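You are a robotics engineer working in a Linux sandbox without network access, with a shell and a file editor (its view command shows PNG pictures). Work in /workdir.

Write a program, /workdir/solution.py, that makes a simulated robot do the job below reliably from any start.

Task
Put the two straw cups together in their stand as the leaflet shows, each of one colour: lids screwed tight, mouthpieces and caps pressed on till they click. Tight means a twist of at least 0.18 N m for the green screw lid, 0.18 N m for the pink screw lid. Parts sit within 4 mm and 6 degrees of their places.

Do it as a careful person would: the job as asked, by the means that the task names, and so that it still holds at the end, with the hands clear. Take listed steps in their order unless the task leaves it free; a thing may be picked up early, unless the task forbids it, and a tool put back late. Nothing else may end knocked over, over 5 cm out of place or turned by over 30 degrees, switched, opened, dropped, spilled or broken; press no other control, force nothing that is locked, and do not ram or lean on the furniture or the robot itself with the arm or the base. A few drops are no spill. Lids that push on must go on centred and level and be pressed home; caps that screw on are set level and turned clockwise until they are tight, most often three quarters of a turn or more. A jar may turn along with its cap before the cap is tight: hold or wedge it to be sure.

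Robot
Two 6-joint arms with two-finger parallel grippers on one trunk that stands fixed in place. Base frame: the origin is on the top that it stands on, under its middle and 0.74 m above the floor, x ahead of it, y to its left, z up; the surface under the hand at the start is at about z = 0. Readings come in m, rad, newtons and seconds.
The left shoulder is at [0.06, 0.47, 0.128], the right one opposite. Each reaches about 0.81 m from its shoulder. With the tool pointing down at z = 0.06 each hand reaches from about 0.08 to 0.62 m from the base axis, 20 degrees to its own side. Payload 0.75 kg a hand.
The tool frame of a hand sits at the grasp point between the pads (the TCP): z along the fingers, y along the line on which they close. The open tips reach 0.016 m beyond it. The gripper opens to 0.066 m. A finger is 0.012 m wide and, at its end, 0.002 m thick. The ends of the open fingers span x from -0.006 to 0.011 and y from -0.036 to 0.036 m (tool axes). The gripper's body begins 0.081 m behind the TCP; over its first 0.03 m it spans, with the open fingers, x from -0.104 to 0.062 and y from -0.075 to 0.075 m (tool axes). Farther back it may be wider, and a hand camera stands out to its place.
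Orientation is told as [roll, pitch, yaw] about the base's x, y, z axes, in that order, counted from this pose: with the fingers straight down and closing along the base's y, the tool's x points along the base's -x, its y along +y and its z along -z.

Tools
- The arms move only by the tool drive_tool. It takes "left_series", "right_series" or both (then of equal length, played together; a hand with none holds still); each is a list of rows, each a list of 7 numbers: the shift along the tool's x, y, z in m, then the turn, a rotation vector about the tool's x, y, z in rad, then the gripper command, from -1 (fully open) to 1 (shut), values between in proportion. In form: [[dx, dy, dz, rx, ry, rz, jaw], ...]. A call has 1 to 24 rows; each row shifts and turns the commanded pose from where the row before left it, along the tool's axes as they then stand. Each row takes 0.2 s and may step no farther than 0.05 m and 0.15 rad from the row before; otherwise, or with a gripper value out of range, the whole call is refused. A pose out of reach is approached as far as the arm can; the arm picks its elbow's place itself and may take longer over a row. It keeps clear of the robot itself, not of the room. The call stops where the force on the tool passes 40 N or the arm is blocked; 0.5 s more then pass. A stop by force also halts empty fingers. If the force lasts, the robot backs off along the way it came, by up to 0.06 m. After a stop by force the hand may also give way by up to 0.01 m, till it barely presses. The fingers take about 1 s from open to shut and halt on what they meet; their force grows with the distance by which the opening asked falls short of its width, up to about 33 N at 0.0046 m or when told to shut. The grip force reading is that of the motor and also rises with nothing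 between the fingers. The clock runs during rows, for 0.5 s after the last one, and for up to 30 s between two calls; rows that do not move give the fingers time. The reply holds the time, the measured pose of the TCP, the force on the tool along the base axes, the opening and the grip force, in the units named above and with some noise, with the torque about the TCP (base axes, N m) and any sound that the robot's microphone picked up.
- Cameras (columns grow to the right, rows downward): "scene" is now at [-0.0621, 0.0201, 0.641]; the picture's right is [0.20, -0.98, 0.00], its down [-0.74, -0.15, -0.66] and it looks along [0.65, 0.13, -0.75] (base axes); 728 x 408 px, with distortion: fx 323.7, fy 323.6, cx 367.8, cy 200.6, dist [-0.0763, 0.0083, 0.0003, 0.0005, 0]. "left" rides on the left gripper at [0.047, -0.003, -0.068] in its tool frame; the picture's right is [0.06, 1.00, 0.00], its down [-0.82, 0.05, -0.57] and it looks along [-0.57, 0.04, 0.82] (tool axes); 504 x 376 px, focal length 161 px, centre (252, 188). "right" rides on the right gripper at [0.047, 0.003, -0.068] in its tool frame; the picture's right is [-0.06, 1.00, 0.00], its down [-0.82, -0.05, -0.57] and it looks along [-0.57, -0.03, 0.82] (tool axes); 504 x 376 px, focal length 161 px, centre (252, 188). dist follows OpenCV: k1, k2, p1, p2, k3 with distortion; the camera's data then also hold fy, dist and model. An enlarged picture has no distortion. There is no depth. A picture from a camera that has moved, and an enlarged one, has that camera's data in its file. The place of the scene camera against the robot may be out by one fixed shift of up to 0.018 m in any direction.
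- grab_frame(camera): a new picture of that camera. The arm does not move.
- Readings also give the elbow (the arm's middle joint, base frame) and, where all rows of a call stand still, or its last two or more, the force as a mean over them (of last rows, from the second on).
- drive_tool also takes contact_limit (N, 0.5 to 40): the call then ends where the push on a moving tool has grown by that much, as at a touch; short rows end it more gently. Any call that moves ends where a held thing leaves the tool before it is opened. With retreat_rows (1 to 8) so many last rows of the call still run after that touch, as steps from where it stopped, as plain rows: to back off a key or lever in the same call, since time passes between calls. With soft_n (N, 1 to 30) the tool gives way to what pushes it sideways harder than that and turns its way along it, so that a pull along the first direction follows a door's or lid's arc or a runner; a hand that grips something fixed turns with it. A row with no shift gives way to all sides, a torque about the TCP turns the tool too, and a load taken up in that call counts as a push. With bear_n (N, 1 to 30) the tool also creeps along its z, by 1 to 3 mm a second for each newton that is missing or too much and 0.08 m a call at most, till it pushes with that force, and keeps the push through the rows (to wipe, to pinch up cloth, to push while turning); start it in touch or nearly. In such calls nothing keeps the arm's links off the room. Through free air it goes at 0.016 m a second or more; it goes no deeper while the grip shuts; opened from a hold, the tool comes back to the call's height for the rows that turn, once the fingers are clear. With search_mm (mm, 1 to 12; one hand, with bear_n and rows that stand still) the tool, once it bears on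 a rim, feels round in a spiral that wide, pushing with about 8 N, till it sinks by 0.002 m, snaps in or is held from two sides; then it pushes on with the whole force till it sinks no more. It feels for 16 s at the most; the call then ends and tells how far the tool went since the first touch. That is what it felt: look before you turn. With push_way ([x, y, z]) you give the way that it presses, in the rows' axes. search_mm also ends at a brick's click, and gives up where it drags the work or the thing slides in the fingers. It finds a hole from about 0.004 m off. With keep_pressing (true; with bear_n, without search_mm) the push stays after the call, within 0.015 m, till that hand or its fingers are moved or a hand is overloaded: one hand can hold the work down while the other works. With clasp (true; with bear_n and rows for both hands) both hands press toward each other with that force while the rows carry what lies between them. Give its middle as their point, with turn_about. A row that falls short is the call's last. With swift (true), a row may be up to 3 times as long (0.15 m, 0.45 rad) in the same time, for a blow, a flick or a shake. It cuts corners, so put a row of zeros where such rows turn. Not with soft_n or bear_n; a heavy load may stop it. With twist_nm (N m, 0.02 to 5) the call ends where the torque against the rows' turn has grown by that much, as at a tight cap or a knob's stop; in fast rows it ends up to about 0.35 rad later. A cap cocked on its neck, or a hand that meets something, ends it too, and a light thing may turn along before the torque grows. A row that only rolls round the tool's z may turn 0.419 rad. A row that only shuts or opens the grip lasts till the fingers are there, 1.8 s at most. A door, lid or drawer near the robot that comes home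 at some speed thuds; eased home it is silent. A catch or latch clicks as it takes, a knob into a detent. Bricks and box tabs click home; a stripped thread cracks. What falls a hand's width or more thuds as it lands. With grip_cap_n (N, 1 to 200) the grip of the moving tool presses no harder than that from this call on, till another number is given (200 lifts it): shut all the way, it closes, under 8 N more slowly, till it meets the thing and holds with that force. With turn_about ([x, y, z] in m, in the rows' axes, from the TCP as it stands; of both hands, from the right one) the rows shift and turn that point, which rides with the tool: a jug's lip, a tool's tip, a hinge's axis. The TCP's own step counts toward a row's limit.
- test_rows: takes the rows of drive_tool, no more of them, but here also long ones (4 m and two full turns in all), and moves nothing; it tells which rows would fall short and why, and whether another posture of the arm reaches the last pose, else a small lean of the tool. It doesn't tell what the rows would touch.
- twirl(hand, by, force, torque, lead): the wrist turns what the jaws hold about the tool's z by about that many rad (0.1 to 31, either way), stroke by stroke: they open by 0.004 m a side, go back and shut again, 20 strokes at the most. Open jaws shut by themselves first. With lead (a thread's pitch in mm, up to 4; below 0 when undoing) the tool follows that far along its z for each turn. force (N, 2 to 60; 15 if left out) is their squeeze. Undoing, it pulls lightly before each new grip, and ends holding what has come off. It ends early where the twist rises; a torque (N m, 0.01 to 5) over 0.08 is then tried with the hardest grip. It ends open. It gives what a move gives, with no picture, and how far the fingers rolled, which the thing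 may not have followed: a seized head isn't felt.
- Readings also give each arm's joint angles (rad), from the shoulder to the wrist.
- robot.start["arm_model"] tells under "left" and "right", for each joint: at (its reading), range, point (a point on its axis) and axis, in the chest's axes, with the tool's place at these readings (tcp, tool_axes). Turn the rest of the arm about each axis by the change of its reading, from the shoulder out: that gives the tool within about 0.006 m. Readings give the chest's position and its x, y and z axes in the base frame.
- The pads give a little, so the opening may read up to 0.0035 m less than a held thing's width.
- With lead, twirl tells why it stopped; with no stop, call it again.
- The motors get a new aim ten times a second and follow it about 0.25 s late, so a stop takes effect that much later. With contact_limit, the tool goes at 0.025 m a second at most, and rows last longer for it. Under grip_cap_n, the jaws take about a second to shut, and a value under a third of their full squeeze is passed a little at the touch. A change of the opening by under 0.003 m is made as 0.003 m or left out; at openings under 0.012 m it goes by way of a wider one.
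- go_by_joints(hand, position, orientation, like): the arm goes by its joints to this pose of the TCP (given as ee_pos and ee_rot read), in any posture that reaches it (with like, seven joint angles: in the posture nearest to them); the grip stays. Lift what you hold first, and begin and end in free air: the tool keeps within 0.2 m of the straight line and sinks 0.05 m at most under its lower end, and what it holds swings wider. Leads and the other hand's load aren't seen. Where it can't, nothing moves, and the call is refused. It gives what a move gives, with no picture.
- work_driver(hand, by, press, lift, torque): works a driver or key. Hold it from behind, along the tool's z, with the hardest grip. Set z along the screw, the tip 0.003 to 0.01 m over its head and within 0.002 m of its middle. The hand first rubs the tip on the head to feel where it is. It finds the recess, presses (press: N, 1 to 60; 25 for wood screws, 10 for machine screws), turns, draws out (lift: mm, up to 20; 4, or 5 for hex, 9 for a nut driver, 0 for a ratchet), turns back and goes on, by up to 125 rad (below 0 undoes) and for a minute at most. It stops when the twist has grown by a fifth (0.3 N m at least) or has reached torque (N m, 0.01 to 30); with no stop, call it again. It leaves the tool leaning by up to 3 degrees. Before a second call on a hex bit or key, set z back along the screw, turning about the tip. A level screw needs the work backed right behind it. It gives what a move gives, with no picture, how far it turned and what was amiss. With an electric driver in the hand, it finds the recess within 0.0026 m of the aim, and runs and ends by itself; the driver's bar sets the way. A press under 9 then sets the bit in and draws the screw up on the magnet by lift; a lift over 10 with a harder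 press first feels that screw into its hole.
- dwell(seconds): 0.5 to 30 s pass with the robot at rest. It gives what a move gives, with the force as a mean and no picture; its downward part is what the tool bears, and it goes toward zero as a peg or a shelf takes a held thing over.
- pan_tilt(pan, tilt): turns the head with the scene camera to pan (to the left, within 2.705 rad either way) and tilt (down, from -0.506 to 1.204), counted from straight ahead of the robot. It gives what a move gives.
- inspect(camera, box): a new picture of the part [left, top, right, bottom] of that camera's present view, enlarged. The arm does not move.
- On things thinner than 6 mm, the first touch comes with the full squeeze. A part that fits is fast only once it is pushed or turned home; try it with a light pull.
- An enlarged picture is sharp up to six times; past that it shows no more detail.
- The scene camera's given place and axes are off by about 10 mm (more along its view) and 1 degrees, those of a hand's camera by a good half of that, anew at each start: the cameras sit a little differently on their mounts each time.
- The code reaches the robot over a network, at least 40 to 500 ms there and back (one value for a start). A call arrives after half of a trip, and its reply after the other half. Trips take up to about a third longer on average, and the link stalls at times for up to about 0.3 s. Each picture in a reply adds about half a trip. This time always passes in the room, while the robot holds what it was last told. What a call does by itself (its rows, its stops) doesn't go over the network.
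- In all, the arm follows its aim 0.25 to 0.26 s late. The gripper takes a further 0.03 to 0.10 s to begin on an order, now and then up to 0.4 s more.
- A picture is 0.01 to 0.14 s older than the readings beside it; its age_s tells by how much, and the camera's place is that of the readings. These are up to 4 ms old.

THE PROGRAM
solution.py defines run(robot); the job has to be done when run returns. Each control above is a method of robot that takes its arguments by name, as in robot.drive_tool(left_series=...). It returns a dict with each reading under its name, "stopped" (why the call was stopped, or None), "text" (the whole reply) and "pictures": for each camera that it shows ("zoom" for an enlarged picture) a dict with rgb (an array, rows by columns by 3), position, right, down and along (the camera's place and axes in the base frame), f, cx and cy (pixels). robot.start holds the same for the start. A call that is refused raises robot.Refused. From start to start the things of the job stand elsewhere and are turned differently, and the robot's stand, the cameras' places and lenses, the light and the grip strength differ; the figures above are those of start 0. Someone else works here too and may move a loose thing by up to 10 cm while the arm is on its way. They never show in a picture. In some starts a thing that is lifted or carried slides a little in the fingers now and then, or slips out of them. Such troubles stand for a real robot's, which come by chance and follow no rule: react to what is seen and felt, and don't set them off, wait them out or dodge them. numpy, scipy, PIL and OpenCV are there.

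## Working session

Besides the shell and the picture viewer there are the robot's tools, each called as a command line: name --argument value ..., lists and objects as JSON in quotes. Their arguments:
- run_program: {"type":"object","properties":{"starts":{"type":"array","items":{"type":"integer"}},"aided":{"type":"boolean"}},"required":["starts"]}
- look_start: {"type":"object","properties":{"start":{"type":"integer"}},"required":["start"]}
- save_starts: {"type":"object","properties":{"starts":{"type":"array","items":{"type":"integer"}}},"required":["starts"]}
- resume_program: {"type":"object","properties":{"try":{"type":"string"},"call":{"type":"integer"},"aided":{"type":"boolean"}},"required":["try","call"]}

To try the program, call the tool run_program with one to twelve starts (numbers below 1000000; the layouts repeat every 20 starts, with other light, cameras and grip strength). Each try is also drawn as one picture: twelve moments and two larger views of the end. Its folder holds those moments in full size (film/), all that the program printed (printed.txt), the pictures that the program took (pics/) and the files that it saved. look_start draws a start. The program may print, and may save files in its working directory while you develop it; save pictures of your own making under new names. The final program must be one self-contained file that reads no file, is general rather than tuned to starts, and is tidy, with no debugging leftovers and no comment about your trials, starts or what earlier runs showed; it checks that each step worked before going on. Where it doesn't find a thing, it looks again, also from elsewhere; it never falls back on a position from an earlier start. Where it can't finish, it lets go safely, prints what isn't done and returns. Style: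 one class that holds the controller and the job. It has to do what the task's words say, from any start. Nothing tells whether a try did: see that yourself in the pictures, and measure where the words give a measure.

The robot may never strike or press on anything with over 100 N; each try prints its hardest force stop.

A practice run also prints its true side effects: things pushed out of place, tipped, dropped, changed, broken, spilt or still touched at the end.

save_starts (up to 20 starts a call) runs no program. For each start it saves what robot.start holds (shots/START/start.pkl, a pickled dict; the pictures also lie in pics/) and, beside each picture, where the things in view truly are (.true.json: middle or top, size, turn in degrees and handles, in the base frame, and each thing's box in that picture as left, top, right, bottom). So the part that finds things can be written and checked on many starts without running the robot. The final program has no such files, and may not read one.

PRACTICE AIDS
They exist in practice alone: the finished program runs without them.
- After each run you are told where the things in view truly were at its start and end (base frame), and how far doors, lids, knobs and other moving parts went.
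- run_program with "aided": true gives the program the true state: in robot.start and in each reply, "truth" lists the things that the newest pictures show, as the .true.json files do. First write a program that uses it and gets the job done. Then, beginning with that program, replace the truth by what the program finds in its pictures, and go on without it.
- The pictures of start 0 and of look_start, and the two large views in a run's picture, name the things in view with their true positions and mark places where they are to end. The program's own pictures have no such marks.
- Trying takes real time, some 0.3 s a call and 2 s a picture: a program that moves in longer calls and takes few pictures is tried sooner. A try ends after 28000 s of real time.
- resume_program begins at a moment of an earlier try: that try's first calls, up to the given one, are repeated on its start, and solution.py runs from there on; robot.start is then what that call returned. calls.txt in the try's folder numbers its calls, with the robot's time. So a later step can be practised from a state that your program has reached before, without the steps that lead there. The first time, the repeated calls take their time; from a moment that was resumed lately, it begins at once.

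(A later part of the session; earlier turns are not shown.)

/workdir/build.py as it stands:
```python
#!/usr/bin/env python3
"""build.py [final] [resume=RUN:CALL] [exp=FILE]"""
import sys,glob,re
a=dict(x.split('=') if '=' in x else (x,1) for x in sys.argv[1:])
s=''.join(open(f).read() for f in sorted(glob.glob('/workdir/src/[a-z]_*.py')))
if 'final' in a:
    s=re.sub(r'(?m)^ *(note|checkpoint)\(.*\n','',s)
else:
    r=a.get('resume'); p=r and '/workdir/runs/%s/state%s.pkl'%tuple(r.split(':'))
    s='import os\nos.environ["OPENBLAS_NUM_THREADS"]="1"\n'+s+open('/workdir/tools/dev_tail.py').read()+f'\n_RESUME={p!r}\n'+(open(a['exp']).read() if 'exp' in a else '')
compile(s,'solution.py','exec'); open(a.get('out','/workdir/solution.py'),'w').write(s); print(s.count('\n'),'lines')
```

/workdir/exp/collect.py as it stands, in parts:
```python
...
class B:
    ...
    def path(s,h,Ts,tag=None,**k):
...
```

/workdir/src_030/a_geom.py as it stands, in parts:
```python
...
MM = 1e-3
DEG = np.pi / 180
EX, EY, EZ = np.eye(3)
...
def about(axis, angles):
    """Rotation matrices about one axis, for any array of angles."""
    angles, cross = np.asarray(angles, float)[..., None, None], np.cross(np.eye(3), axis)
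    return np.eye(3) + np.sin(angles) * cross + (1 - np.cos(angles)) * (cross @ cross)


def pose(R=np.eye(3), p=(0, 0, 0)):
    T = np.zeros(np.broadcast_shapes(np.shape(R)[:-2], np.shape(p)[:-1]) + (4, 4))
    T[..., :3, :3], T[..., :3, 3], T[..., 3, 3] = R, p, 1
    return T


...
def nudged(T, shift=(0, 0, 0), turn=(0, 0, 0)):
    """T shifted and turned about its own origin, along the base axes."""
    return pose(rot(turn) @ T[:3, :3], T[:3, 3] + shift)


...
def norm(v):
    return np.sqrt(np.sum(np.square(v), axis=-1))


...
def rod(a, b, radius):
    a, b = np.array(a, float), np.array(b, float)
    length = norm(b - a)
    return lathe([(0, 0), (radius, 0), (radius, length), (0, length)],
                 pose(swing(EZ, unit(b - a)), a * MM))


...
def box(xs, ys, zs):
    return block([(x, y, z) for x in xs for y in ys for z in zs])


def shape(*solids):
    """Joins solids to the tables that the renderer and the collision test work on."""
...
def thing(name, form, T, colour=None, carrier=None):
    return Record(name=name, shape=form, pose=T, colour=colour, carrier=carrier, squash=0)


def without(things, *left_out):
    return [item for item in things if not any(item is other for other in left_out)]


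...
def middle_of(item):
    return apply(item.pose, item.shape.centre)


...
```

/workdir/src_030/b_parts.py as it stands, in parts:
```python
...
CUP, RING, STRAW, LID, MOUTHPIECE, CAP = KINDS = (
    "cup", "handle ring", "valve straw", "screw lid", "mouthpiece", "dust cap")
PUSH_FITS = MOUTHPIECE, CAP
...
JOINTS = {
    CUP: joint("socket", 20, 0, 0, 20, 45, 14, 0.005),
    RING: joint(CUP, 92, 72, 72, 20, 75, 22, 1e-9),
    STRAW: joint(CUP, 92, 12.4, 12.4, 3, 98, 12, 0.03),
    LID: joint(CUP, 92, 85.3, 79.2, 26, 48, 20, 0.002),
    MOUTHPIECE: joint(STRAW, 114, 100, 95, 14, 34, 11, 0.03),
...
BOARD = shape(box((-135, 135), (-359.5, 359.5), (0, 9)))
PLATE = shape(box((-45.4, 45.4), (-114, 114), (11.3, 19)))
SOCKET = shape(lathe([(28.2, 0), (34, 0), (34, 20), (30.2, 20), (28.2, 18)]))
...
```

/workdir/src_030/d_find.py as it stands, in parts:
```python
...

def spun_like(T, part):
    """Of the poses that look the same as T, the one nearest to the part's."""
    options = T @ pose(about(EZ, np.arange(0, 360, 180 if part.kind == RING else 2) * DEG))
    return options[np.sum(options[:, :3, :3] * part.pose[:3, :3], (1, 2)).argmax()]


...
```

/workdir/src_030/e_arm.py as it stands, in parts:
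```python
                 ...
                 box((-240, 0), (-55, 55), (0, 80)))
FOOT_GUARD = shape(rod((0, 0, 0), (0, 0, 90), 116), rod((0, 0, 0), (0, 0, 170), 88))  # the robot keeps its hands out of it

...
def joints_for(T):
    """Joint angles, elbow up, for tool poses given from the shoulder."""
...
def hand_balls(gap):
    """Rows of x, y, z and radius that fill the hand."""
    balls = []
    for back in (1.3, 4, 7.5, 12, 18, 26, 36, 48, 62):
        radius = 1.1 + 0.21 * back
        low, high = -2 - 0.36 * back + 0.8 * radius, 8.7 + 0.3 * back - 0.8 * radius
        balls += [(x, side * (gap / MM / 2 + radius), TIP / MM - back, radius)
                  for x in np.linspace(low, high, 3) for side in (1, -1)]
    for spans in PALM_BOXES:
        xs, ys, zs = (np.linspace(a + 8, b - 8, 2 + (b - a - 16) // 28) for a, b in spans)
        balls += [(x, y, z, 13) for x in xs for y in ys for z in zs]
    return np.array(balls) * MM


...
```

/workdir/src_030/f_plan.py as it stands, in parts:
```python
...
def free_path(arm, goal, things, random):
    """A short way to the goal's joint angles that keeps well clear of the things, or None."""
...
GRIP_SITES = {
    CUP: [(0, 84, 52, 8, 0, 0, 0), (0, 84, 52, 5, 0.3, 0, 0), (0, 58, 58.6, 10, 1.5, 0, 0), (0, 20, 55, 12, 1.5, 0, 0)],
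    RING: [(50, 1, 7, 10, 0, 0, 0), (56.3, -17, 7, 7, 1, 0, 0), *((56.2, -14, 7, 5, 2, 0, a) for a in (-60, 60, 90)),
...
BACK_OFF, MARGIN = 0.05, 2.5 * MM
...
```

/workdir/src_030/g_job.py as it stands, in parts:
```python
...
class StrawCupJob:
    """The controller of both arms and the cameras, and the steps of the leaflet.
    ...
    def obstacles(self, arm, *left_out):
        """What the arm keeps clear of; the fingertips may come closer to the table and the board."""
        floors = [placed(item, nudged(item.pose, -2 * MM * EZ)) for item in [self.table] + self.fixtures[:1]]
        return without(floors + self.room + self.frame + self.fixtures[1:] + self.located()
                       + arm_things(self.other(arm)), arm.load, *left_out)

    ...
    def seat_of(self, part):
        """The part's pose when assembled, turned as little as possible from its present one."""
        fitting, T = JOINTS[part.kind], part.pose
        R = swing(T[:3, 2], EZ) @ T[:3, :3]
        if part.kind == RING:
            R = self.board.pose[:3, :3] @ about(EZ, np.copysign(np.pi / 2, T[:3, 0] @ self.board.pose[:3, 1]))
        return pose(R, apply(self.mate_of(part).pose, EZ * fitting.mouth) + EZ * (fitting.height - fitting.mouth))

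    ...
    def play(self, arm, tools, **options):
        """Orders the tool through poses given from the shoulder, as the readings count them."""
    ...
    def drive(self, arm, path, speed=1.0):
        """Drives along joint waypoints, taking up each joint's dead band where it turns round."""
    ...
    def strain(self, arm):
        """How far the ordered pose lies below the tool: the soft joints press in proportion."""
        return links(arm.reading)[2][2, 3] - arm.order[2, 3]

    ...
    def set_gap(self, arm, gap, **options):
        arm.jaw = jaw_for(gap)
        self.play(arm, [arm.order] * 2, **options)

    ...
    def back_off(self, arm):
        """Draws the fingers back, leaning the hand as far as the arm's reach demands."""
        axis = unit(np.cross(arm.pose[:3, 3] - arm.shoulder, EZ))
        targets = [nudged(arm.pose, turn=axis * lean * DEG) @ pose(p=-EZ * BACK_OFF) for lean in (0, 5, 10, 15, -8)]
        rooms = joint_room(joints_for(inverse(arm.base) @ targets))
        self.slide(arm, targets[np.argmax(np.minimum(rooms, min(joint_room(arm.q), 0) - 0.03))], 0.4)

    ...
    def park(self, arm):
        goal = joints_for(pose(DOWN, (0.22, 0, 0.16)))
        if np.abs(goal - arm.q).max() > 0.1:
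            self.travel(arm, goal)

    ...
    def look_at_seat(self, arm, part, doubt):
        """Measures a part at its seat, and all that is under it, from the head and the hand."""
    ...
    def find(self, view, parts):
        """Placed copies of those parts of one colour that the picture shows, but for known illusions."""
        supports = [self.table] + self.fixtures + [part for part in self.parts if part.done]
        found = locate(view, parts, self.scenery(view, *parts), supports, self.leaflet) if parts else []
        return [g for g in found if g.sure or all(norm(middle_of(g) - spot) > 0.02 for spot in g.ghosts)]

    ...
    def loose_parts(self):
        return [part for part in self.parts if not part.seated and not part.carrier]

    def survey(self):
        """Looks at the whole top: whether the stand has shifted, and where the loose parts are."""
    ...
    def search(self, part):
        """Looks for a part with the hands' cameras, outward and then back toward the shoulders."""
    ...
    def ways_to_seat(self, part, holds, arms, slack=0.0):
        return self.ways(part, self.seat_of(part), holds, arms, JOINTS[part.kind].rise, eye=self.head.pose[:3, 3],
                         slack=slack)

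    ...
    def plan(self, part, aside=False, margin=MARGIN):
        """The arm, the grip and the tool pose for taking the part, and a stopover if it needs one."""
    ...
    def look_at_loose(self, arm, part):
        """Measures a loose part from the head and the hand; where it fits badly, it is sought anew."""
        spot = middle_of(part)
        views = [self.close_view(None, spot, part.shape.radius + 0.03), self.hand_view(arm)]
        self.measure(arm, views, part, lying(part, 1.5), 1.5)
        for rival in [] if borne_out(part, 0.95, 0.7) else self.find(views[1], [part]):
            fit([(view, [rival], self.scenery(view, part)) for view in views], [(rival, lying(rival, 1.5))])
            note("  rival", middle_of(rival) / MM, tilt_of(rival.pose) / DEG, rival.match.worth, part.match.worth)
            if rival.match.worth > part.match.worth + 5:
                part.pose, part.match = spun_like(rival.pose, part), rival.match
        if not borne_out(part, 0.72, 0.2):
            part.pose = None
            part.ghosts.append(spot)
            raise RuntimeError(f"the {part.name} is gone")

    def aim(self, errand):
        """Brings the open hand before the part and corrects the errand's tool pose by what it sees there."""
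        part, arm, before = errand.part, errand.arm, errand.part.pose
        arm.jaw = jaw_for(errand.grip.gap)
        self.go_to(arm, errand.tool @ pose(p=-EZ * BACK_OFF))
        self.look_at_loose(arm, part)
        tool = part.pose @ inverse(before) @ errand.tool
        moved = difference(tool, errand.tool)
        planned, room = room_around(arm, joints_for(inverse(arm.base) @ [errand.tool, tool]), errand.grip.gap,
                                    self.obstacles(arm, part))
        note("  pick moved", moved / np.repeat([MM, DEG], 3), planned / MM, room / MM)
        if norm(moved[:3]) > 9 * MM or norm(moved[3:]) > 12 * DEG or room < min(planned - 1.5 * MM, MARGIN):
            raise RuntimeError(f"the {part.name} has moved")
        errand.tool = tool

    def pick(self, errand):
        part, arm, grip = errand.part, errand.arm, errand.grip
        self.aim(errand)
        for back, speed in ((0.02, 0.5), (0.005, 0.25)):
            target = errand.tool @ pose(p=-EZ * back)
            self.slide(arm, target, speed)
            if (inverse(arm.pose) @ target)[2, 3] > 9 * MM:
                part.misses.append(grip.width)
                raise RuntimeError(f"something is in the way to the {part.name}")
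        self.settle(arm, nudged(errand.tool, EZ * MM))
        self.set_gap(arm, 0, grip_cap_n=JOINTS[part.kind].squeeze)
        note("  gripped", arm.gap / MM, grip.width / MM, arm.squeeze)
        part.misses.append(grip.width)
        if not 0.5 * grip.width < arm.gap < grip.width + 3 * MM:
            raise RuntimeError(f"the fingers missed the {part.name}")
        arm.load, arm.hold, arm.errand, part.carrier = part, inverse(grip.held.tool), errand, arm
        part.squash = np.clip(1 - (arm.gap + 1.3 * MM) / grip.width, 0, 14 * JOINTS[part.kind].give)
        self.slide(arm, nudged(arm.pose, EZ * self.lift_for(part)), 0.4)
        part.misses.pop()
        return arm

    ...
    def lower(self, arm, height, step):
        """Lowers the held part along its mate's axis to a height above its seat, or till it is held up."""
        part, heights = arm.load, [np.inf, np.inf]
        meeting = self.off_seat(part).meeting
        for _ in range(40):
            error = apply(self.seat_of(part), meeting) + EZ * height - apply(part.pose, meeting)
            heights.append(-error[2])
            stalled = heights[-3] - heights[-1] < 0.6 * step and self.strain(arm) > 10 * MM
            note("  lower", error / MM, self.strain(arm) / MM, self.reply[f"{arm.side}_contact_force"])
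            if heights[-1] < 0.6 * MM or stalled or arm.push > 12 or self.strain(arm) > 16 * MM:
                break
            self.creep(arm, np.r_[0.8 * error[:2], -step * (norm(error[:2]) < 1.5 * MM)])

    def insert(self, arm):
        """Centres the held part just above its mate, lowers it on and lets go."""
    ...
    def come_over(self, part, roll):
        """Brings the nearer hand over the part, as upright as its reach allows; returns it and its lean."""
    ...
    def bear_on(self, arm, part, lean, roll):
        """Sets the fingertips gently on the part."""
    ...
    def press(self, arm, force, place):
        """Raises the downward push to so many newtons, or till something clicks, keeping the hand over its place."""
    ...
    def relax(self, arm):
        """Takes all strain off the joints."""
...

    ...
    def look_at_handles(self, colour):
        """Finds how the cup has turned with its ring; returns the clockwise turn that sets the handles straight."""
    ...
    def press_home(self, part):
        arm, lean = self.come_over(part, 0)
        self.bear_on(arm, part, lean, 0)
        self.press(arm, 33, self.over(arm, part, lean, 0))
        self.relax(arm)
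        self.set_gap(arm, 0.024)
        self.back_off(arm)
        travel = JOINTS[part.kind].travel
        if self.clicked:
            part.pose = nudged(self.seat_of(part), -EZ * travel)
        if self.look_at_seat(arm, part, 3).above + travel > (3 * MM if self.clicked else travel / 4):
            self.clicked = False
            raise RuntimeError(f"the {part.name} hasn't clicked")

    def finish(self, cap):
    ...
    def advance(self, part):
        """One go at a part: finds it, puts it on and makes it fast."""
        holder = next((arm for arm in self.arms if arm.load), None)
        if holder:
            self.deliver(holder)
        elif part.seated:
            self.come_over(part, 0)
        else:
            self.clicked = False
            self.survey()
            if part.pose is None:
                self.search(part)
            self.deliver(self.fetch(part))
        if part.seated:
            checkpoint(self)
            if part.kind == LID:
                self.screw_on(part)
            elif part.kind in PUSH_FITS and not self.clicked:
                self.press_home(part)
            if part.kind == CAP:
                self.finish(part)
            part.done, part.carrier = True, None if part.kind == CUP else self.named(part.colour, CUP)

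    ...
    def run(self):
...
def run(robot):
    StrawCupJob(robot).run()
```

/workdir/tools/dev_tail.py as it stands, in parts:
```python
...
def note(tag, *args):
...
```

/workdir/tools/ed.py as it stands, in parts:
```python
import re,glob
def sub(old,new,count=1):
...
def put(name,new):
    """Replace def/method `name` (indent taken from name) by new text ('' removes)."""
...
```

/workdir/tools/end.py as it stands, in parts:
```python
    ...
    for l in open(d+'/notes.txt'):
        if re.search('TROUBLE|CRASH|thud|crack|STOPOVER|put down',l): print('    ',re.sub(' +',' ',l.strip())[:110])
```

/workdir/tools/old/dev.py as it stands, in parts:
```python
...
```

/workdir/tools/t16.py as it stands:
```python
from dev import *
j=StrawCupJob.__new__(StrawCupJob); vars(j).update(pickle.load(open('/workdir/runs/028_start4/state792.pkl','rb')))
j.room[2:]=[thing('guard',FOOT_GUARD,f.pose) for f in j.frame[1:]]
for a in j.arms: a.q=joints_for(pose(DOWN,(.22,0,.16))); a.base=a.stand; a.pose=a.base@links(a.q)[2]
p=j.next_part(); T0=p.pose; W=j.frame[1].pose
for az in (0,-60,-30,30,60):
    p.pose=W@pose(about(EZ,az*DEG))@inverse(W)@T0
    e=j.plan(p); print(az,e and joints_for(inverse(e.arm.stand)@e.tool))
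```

View /workdir/pics/a.png

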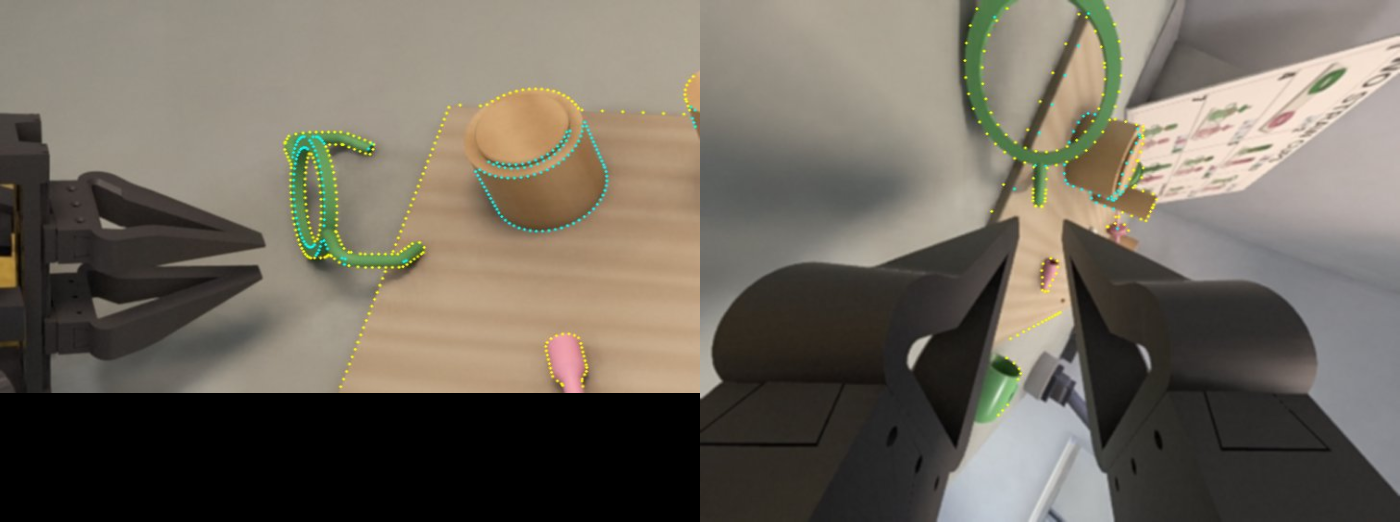

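```bash
cd /workdir/tools; cat > t18.py <<'EOF'
import glob,re,sys
kind=sys.argv[2]
for d in sorted(glob.glob('/workdir/runs/'+sys.argv[1])):
    rows={}; last=''
    for l in open(d+'/notes.txt'):
        l=re.sub(r'\[ +','[',l); l=re.sub(r' +\]',']',l)
        m=re.search(r'lower \[.*\] (\S+) \(\S+ \S+ (\S+)\)',l)
        if m: last='(s%.0f f%.0f)'%(float(m[1]),float(m[2]))
        m=re.search(r'off (\w+) [a-z ]*'+kind+r' \[(\S+) +(\S+) +(\S+)\] (\S+)',l)
        if m:
            if last or float(m[4])<12: rows.setdefault(m[1],[]).append('%s%.1f/%.0f°'%(last,float(m[4]),float(m[5])))
            last=''
    for c,r in rows.items(): print(d.split('/')[-1][2:].replace('start',''),c[0],' '.join(r))
EOF
python3 t18.py '0[23][08]_*' mouthpiece | grep -v "^0_1 " | cut -c1-150
```

```text
8_0 g (s-4 f2)34.8/1° (s-9 f-0)17.5/2° (s3 f1)8.8/1° (s11 f4)2.4/1° 3.6/1° 3.5/1° -3.1/0°
8_0 p (s3 f0)15.6/0° (s10 f6)11.9/1° (s7 f2)16.2/1° (s11 f5)12.0/2° (s7 f2)16.6/1° (s8 f2)9.6/1° (s15 f6)0.4/2° 0.3/2° 0.2/2° -4.6/1°
8_1 g (s-3 f1)32.1/1° (s4 f1)17.5/1° (s5 f3)9.4/1° (s10 f8)-0.1/2° 0.4/2° 0.2/2° -2.8/1°
8_1 p (s6 f2)16.4/0° (s7 f3)9.0/0° (s10 f6)8.2/1° 8.2/1° 8.0/1° -3.8/1°
8_2 g (s-6 f1)36.9/1° (s6 f2)16.5/0° (s5 f2)9.1/1° (s11 f4)8.0/0° 8.1/1° 7.7/1° -4.0/1°
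8_2 p (s5 f2)17.7/0° (s6 f3)8.7/0° (s11 f7)1.4/1° 1.6/1° 1.4/2° -3.5/1°
8_3 g (s-7 f-0)38.3/0° (s4 f1)17.0/0° (s3 f2)9.3/1° (s10 f7)0.1/1° -0.0/1° -0.2/1° -3.5/0°
8_3 p (s-1 f1)16.7/0° (s3 f1)9.6/0° (s9 f6)0.3/1° 0.5/1° 0.4/1° -2.2/0°
8_4 g (s0 f4)34.2/1° (s5 f2)16.8/1° (s8 f3)8.8/1° (s14 f6)1.9/1° 1.9/1° 1.7/1° -4.3/1°
8_4 p (s5 f2)16.1/0° (s6 f4)9.1/1° (s13 f7)0.4/2° 0.6/2° 0.4/2° -3.5/0°
8_5 g (s-5 f2)38.9/1° (s7 f3)16.8/0° (s8 f2)9.6/0° (s15 f9)1.0/2° 0.6/2° 0.4/2° -4.2/1°
8_5 p (s3 f1)15.7/1° (s7 f4)7.7/1° (s14 f7)0.8/2° 1.6/2° 1.4/2° -3.9/1°
8_6 g (s-7 f0)39.8/8° (s7 f2)17.6/1° (s7 f2)9.1/0° (s11 f7)1.2/2° 1.0/1° 0.7/1° -3.5/0°
8_6 p (s6 f3)16.2/3° (s4 f2)9.3/3° (s10 f5)7.6/2° 8.2/3° 8.0/3° -3.5/1°
8_7 g (s4 f6)38.5/1° (s8 f2)17.7/1° (s9 f4)8.5/1° (s16 f9)0.3/2° 0.4/2° 0.3/1° -4.0/0°
8_7 p (s4 f2)15.7/0° (s6 f4)8.9/1° (s12 f9)0.8/1° 0.7/1° 0.5/1° -3.6/0°
8_8 g (s3 f4)36.2/0° (s7 f2)17.9/1° (s6 f3)9.2/0° (s11 f4)8.6/1° 8.4/1° 8.1/1° -4.2/1°
8_8 p (s4 f2)18.1/1° (s5 f2)9.5/0° (s9 f5)0.6/1° 1.0/1° 0.9/1° -2.6/1°
8_9 g (s-1 f5)33.5/1° (s2 f2)13.3/1° (s3 f1)9.9/1° (s15 f6)1.9/1° 1.9/1° 1.9/2° -3.9/1°
8_9 p (s4 f2)17.2/0° (s7 f3)9.3/0° (s12 f7)0.5/1° 0.7/1° 0.5/1° -3.9/1°
0_12 g (s-3 f2)37.1/2° (s4 f1)16.7/1° (s8 f4)8.3/1° (s12 f8)0.6/2° 0.6/1° 0.4/1° -3.1/0°
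0_12 p (s5 f2)15.9/0° (s4 f3)8.7/0° (s13 f8)0.2/1° 0.3/1° 0.2/1° -3.2/0°
0_13 g (s3 f2)37.7/1° (s5 f2)17.7/0° (s10 f8)9.7/0° (s7 f4)2.5/1° 2.8/1° 2.8/1° -3.4/1°
0_13 p (s6 f2)17.5/1° (s7 f3)9.0/1° (s10 f4)9.1/1° 9.6/1° 9.1/1° -4.0/0°
0_14 g (s-1 f6)34.6/1° (s6 f3)15.7/1° (s7 f3)9.3/1° (s13 f7)1.6/2° 1.8/2° 1.6/2° -3.7/1°
0_14 p (s6 f1)15.1/1° (s7 f4)8.4/1° (s11 f4)10.2/2° 10.2/2° 10.2/2° -3.8/1°
0_15 g (s-5 f2)32.5/2° (s4 f1)17.8/0° (s8 f3)9.0/1° (s11 f5)8.3/1° 8.5/1° 8.3/1° -4.0/1°
0_15 p (s4 f2)17.8/2° (s6 f2)9.6/4° (s10 f6)8.2/4° 8.8/4° 8.4/4° -3.2/1°
0_17 g (s4 f3)32.2/1° (s5 f1)16.1/1° (s6 f2)8.8/1° (s11 f4)7.4/2° 7.5/2° 7.1/2° -3.7/0°
0_17 p (s-1 f0)15.8/1° (s4 f2)8.8/1° (s10 f5)3.1/0° 3.4/1° 3.2/1° -3.2/0°
0_18 g (s-4 f1)34.1/5° (s5 f1)16.6/1° (s7 f3)9.4/0° (s13 f7)1.5/1° 1.9/2° 1.8/1° -4.2/1°
0_18 p (s-8 f2)16.0/1° (s-3 f2)9.1/1° (s1 f5)0.8/1° 1.0/1° 1.1/1° -3.2/1°
0_19 g (s-5 f2)35.7/1° (s4 f3)16.6/1° (s4 f2)9.2/1° (s11 f9)1.1/1° 1.1/1° 0.8/1° -5.2/1°
0_19 p (s5 f3)18.1/1° (s10 f4)11.3/2° (s7 f2)16.6/2° (s10 f5)11.5/2° (s8 f1)16.0/2° (s11 f5)11.8/2° (s9 f2)16.9/2° (s10 f4)11.4/2° 9.6/8° 9.6/8° 9.6/9
0_24 g (s-4 f3)35.8/1° (s2 f2)15.3/0° (s6 f4)9.6/0° (s10 f3)7.5/0° 7.5/0° 7.5/1° -4.5/1°
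0_24 p (s5 f1)16.4/0° (s6 f2)9.6/0° (s12 f7)1.1/1° 1.4/1° 1.2/1° -3.1/0°
```

```bash
cd /workdir && cat > /tmp/e.py <<'EOF'
import sys; sys.path.insert(0,'tools')
from ed import *
sub('''PLATE = shape(''','''BED = shape(box((-135, 135), (-359.5, 359.5), (-100, 9)), box((-45.4, 45.4), (-114, 114), (-100, 19)))
PLATE = shape(''')
sub('''        supports = [self.table] + self.fixtures + [part for part in self.parts if part.done]
''','''        supports = [self.table, thing("bed", BED, self.board.pose)] + self.fixtures
        supports += [part for part in self.parts if part.done]
''')
sub("rod((0, 0, 0), (0, 0, 170), 88))  # the robot keeps its hands out of it","rod((0, 0, 0), (0, 0, 170), 97))")
sub("FOOT_GUARD = ","# The robot keeps its hands and wrists out of this space round each foot.\nFOOT_GUARD = ")
sub("CUP: [(0, 84, 52, 8, 0, 0, 0), (0, 84, 52, 5, 0.3, 0, 0)","CUP: [(0, 86, 52, 8, 0, 0, 0), (0, 85, 52, 5, 0.3, 0, 0)")
sub('''            stalled = heights[-3] - heights[-1] < 0.6 * step and self.strain(arm) > 10 * MM
''','''            is_pressed = self.strain(arm) > 10 * MM and (arm.push > 7 or part.kind not in PUSH_FITS)
            stalled = is_pressed and heights[-3] - heights[-1] < 0.6 * step
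''')
sub("or self.strain(arm) > 16 * MM:","or self.strain(arm) > 17 * MM:")
sub('''.above + travel > (3 * MM if self.clicked else travel / 4):''','''.above > (1.5 * MM if self.clicked else -0.7 * travel):''')
sub('''            self.clicked = False
            self.survey()''','''            self.survey()''')
sub('''            part.done, part.carrier = True, None if''','''            part.done, self.clicked = True, False
            part.carrier = None if''')
put('    fetch','''    def choose_errand(self, part):
        """A way to take the part or, where another one is in the way, that one."""
        nearby = [item for item in without(self.loose_parts(), part) if item.pose is not None
                  and norm(middle_of(item) - middle_of(part)) < item.shape.radius + part.shape.radius + 0.02]
        for margin in (MARGIN, 0, -MARGIN):
            for item in [part] + sorted(nearby, key=lambda item: norm(middle_of(item) - middle_of(part))):
                if errand := self.plan(item, item is not part, margin):
                    return errand
        part.pose = None
        raise RuntimeError(f"no hand can get at the {part.name}")

    def fetch(self, part):
        """Picks up the part, or what is in its way; returns the arm that holds it."""
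        for _ in range(3):
            errand = self.choose_errand(part)
            if self.aim(errand):
                return self.pick(errand)
            self.park(errand.arm)
        raise RuntimeError(f"the {part.name} keeps moving")
''')
sub('''        """Brings the open hand before the part and corrects the errand's tool pose by what it sees there."""''',
'''        """Brings the open hand before the part and corrects the errand's tool pose; False if the part has moved."""''')
sub('''        if norm(moved[:3]) > 9 * MM or norm(moved[3:]) > 12 * DEG or room < min(planned - 1.5 * MM, MARGIN):
            raise RuntimeError(f"the {part.name} has moved")
        errand.tool = tool
''','''        errand.tool = tool
        return norm(moved[:3]) < 9 * MM and norm(moved[3:]) < 12 * DEG and room > min(planned - 1.5 * MM, MARGIN)
''')
sub('''        self.aim(errand)
        for back''','''        for back''')
sub('''        tool = part.pose @ inverse(before) @ errand.tool
''','''        tool = spun_like(part, before) @ inverse(before) @ errand.tool
''')
put('spun_like','''def spun_like(part, T):
    """Of the poses in which the part looks as it does now, the one nearest to T."""
    options = part.pose @ pose(about(EZ, np.arange(0, 360, 180 if part.kind == RING else 1) * DEG))
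    return options[np.sum(options[:, :3, :3] * T[:3, :3], (1, 2)).argmax()]
''')
sub("spun_like(rival.pose, part), rival.match","rival.pose, rival.match")
EOF
python3 /tmp/e.py && ./build.py && cd tools && python3 t16.py | head -2 && python3 plan.py 2>&1 | head -3; cat plan.py; cat tw.py
```

```text
2023 lines
[0 o0] plan pink dust cap left 5.73 2.00 2.09 inf tilt 20.02 90.00 (STOPOVER [0.14 0.02 0.02] 90.00) 55.00 66.00 0
0 [-1.19 -0.21  2.55  0.02  1.15  0.09]
from dev import *
import dev
for n in map(int,sys.argv[1:]):
    j,im,v=layout(n); out=[]; t=time.time()
    dev.note=lambda tag,*a: tag=='plan' and out.append(f'{a[1][0]}{a[2]:.1f}'+(f'/{a[7]:.0f}/{a[8]:.0f}'+('S%.0f'%a[9][2] if a[9] else '')+(f'[{a[10]:.0f},{a[11]:.0f},{a[12]} t{a[4]:.1f}]' if a[3]>=1 else ''))*bool(a[2]>1))
    for p in j.parts:
        try: j.plan(p)
        except RuntimeError as e: out.append('NONE '+p.name)
        p.pose=j.seat_of(p); p.pose[2,3]-=JOINTS[p.kind].travel; p.done=True
    print(n,*out,round(time.time()-t),flush=True)
from dev import *
import re
for d in sorted(glob.glob('/workdir/runs/'+sys.argv[1])):
    run=os.path.basename(d); L=load(run); N=open(d+'/notes.txt').read()
    calls=[int(c) for c in re.findall(r'\[(\d+) o\d+\] +roll',N)]; last={}; rows={c:[] for c in COLOURS}
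    for i,(n,k,r) in enumerate(L):
        for x in r.get('truth',[]): last[x['name']]=x
        if i in calls:
            s='left' if 'left_series' in k else 'right'; c=min(COLOURS,key=lambda c:abs(last[c+' cup']['centre'][1]-r[s+'_ee_pos'][1]))
            if r[s+'_contact_force'][2]>17: rows[c].append((r[s+'_torque'][2],r[s+'_contact_force'][2],last[c+' cup']['yaw']-last[c+' screw lid']['yaw'],last[c+' cup']['yaw']))
    for c in COLOURS:
        if rows[c]:
            e=last[c+' cup']['yaw']-last[c+' screw lid']['yaw']; w=lambda a:(a+180)%360-180
            print(run[9:],c[0],len(rows[c]),' '.join('%.2f/%d(%+d,%d)'%(t,f,w(a-e),w(rows[c][0][3]-y)) for t,f,a,y in rows[c][-5:]))Traceback (most recent call last):
  File "/workdir/tools/t16.py", line 8, in <module>
    e=j.plan(p); print(az,e and joints_for(inverse(e.arm.stand)@e.tool))
  File "/workdir/src/g_job.py", line 453, in plan
    note("plan", part.name, self.arms[a].side, best.min(), own[g], taking[a, g], seating[a, g], "tilt", 180 - tilt_of(tools[a, g]) / DEG, 180 - tilt_of(holds[g].tool) / DEG, "" if stopover is None else ("STOPOVER", stopover[:3, 3], tilt_of(stopover) / DEG), grips[g].width / MM, grips[g].gap / MM, grips[g].skew)
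    ~~~~^^^^^^^^^^^^^^^^^^^^^^^^^^^^^^^^^^^^^^^^^^^^^^^^^^^^^^^^^^^^^^^^^^^^^^^^^^^^^^^^^^^^^^^^^^^^^^^^^^^^^^^^^^^^^^^^^^^^^^^^^^^^^^^^^^^^^^^^^^^^^^^^^^^^^^^^^^^^^^^^^^^^^^^^^^^^^^^^^^^^^^^^^^^^^^^^^^^^^^^^^^^^^^^^^^^^^^^^^^^^^^^^^^^^^^^^^^^^^^^^^^^^^^^^^^^^^^^^^^^^^^^^^^^^^^^^^^^^^^^^^^^^^^^^^^^^^^^^^^^^^^^^
  File "/workdir/tools/dev_tail.py", line 31, in note
    print(f"[{_D.calls} o{_D.shots}]", tag, *map(_fmt, args), file=_D.text, flush=True)
    ~~~~~^^^^^^^^^^^^^^^^^^^^^^^^^^^^^^^^^^^^^^^^^^^^^^^^^^^^^^^^^^^^^^^^^^^^^^^^^^^^^^
BrokenPipeError: [Errno 32] Broken pipe
Exception ignored on flushing sys.stdout:
BrokenPipeError: [Errno 32] Broken pipe
```

```bash
cd /workdir && cat > /tmp/e.py <<'EOF'
import sys; sys.path.insert(0,'tools')
from ed import *
sub('''        if self.clicked:
            part.pose = nudged(self.seat_of(part), -EZ * travel)
        if self.look_at_seat(arm, part, 3).above > (1.5 * MM if self.clicked else -0.7 * travel):
            self.clicked = False
            raise RuntimeError(f"the {part.name} hasn't clicked")
''','''        if not self.clicked and self.look_at_seat(arm, part, 3).above > -0.7 * travel:
            raise RuntimeError(f"the {part.name} hasn't clicked")
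        part.pose = nudged(self.seat_of(part), -EZ * travel)
''')
EOF
python3 /tmp/e.py && ./build.py && cd tools && sed -i 's/rows\[c\]\[-5:\]/rows[c][:1]+rows[c][-4:]/' tw.py && python3 tw.py '028_*' | cut -c1-130;  python3 tw.py '030_*' | cut -c1-130
```

```text
2021 lines
0 g 5 0.02/23(-5,0) 0.11/23(-2,1) 0.29/19(-1,3) 0.31/30(-1,6) 0.34/30(-1,7)
0 p 3 0.05/19(-5,0) 0.05/19(-5,0) 0.18/23(-2,0) 0.41/21(+0,1)
1 g 6 0.05/23(-5,0) 0.24/21(-1,3) 0.26/25(+0,6) 0.25/29(+0,7) 0.29/31(+0,9)
1 p 5 0.09/27(-5,0) 0.21/27(-1,0) 0.30/27(-1,2) 0.28/25(+0,3) 0.44/36(+0,7)
2 g 4 0.05/20(-6,0) 0.05/20(-6,0) 0.08/25(-3,1) 0.32/25(+0,2) 0.38/20(+1,3)
2 p 3 0.05/26(-5,0) 0.05/26(-5,0) 0.18/24(-3,1) 0.33/19(-1,3)
3 g 3 0.04/21(-6,0) 0.04/21(-6,0) 0.09/21(-2,1) 0.34/23(+0,2)
3 p 4 0.07/20(-4,0) 0.07/20(-4,0) 0.07/28(-2,1) 0.18/22(-1,2) 0.36/29(-1,4)
4 g 3 0.09/23(-3,0) 0.09/23(-3,0) 0.14/20(+0,1) 0.34/25(+1,3)
4 p 4 0.05/26(-5,0) 0.05/26(-5,0) 0.22/26(-1,0) 0.29/23(-1,1) 0.39/27(-1,3)
5 g 3 0.07/20(-4,0) 0.07/20(-4,0) 0.17/23(-1,1) 0.34/28(+0,3)
5 p 4 0.05/18(-5,0) 0.05/18(-5,0) 0.16/27(-2,1) 0.26/22(-1,2) 0.32/34(+0,4)
6 g 3 0.03/20(-6,0) 0.03/20(-6,0) 0.19/22(-3,1) 0.35/26(+0,2)
6 p 3 0.05/21(-4,0) 0.05/21(-4,0) 0.16/21(-1,1) 0.32/30(+1,2)
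7 g 3 0.09/19(-4,0) 0.09/19(-4,0) 0.26/25(-1,1) 0.35/20(+0,2)
7 p 4 -0.06/24(-6,0) -0.06/24(-6,0) 0.04/25(-3,1) 0.26/23(-1,2) 0.38/26(+1,4)
8 g 5 0.04/20(-10,0) 0.05/23(-6,0) 0.10/24(-3,1) 0.32/26(+0,2) 0.41/29(+0,3)
8 p 3 0.03/21(-4,0) 0.03/21(-4,0) 0.21/23(-2,1) 0.43/31(+0,2)
9 g 3 0.05/20(-4,0) 0.05/20(-4,0) 0.22/19(-1,1) 0.36/27(+0,4)
9 p 3 0.05/18(-6,0) 0.05/18(-6,0) 0.13/21(-2,0) 0.36/34(-1,2)
12 g 4 0.04/18(-4,0) 0.04/18(-4,0) 0.17/25(-1,1) 0.25/23(-1,3) 0.39/30(+1,5)
12 p 3 0.05/17(+132,0) 0.05/17(+132,0) 0.15/21(-2,3) 0.37/32(-1,5)
13 g 6 0.02/24(-4,0) 0.26/25(+0,1) 0.23/25(+0,2) 0.26/22(+0,4) 0.38/29(+0,6)
13 p 4 0.03/19(-4,0) 0.03/19(-4,0) 0.11/23(-1,1) 0.22/20(-1,4) 0.47/31(+0,6)
14 g 4 0.02/18(-4,0) 0.02/18(-4,0) 0.09/26(-1,1) 0.15/25(+0,2) 0.29/29(+1,4)
14 p 5 0.06/28(-5,0) 0.16/28(-1,0) 0.15/28(+0,2) 0.19/25(-1,5) 0.44/31(+0,7)
15 g 5 0.02/23(-6,0) 0.06/23(-3,2) 0.24/22(-1,3) 0.24/27(+0,5) 0.38/28(-1,7)
15 p 2 0.13/21(-2,0) 0.13/21(-2,0) 0.33/29(+0,2)
17 g 4 0.04/21(+135,0) 0.04/21(+135,0) 0.27/26(-1,2) 0.32/27(-1,3) 0.38/23(+0,4)
17 p 4 0.02/19(-8,0) 0.02/19(-8,0) 0.09/27(-4,0) 0.23/26(-1,0) 0.35/26(+0,1)
18 g 3 0.08/23(-6,0) 0.08/23(-6,0) 0.11/22(-2,0) 0.33/22(+1,1)
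18 p 4 0.07/19(-4,0) 0.07/19(-4,0) 0.21/30(-1,1) 0.27/32(+0,1) 0.43/31(+1,2)
19 g 3 0.07/22(-4,0) 0.07/22(-4,0) 0.18/21(-1,0) 0.38/32(+1,2)
19 p 3 0.10/26(-3,0) 0.10/26(-3,0) 0.30/28(-1,1) 0.33/25(+0,2)
24 g 3 0.09/24(-4,0) 0.09/24(-4,0) 0.17/23(-1,1) 0.40/28(+0,3)
24 p 3 0.07/20(-5,0) 0.07/20(-5,0) 0.16/20(-2,2) 0.41/28(+0,3)
```

```bash
cd /workdir && cat > exp/e5.py <<'EOF'
def _experiment(job):
    rng=np.random.default_rng(int(job.robot.start['pictures']['scene']['rgb'].sum())); dropped=set(); tested=set()
    look,screw=StrawCupJob.look_at_load,StrawCupJob.screw_on
    def look_at_load(self,arm):
        look(self,arm); part=arm.load
        if part.name in dropped: return
        dropped.add(part.name)
        if rng.random()>_P: return
        holds=[Record(tool=inverse(arm.hold),gap=arm.errand.grip.held.gap,skew=0)]
        cost,tools=self.ways_to_seat(part,holds,[arm])
        if np.isinf(cost[0,0]): return
        path=free_path(arm,joints_for(inverse(arm.stand)@nudged(tools[0,0],EZ*JOINTS[part.kind].rise)),self.obstacles(arm),self.random)
        if path is None: return
        k=max(int(len(path)*min(rng.uniform(.1,1.1),1)),2); self.drive(arm,path[:k])
        note("DROP",part.name,middle_of(part)/MM,k/len(path))
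        arm.load=None; self.set_gap(arm,min(arm.gap+.02,.066)); self.robot.dwell(seconds=.5); arm.load=part
        self.set_gap(arm,0); self.drive(arm,path[k-1:]); look(self,arm)
    def yaw(self,c):
        t={x['name']:x for x in self.robot.grab_frame(camera='scene')['truth']}
        return [t[n]['yaw'] if n in t else None for n in (c+' cup',c+' screw lid')]
    def screw_on(self,lid):
        screw(self,lid)
        if lid.name in tested or not _UNSCREW: return
        tested.add(lid.name)
        arm,lean=self.come_over(lid,0); self.bear_on(arm,lid,lean,0); self.set_gap(arm,0); place=arm.pose; out=[]; y0=yaw(self,lid.colour)
        for _ in range(9):
            with suppress(RuntimeError):
                self.press(arm,30,place); self.play(arm,[arm.order@pose(about(EZ,-.025))]); out.append(arm.twist)
        note("UNSCREW",lid.colour,out,y0,yaw(self,lid.colour))
        self.relax(arm); self.set_gap(arm,.05); self.back_off(arm); self.look_at_handles(lid.colour); screw(self,lid)
    StrawCupJob.look_at_load,StrawCupJob.screw_on=look_at_load,screw_on
    job.run()
_P,_UNSCREW=.35,True
EOF
sed -i "s/TROUBLE|CRASH|/TROUBLE|CRASH|DROP|UNSCREW|/" tools/end.py; ./build.py exp=exp/e5.py
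```

```text
2054 lines
```

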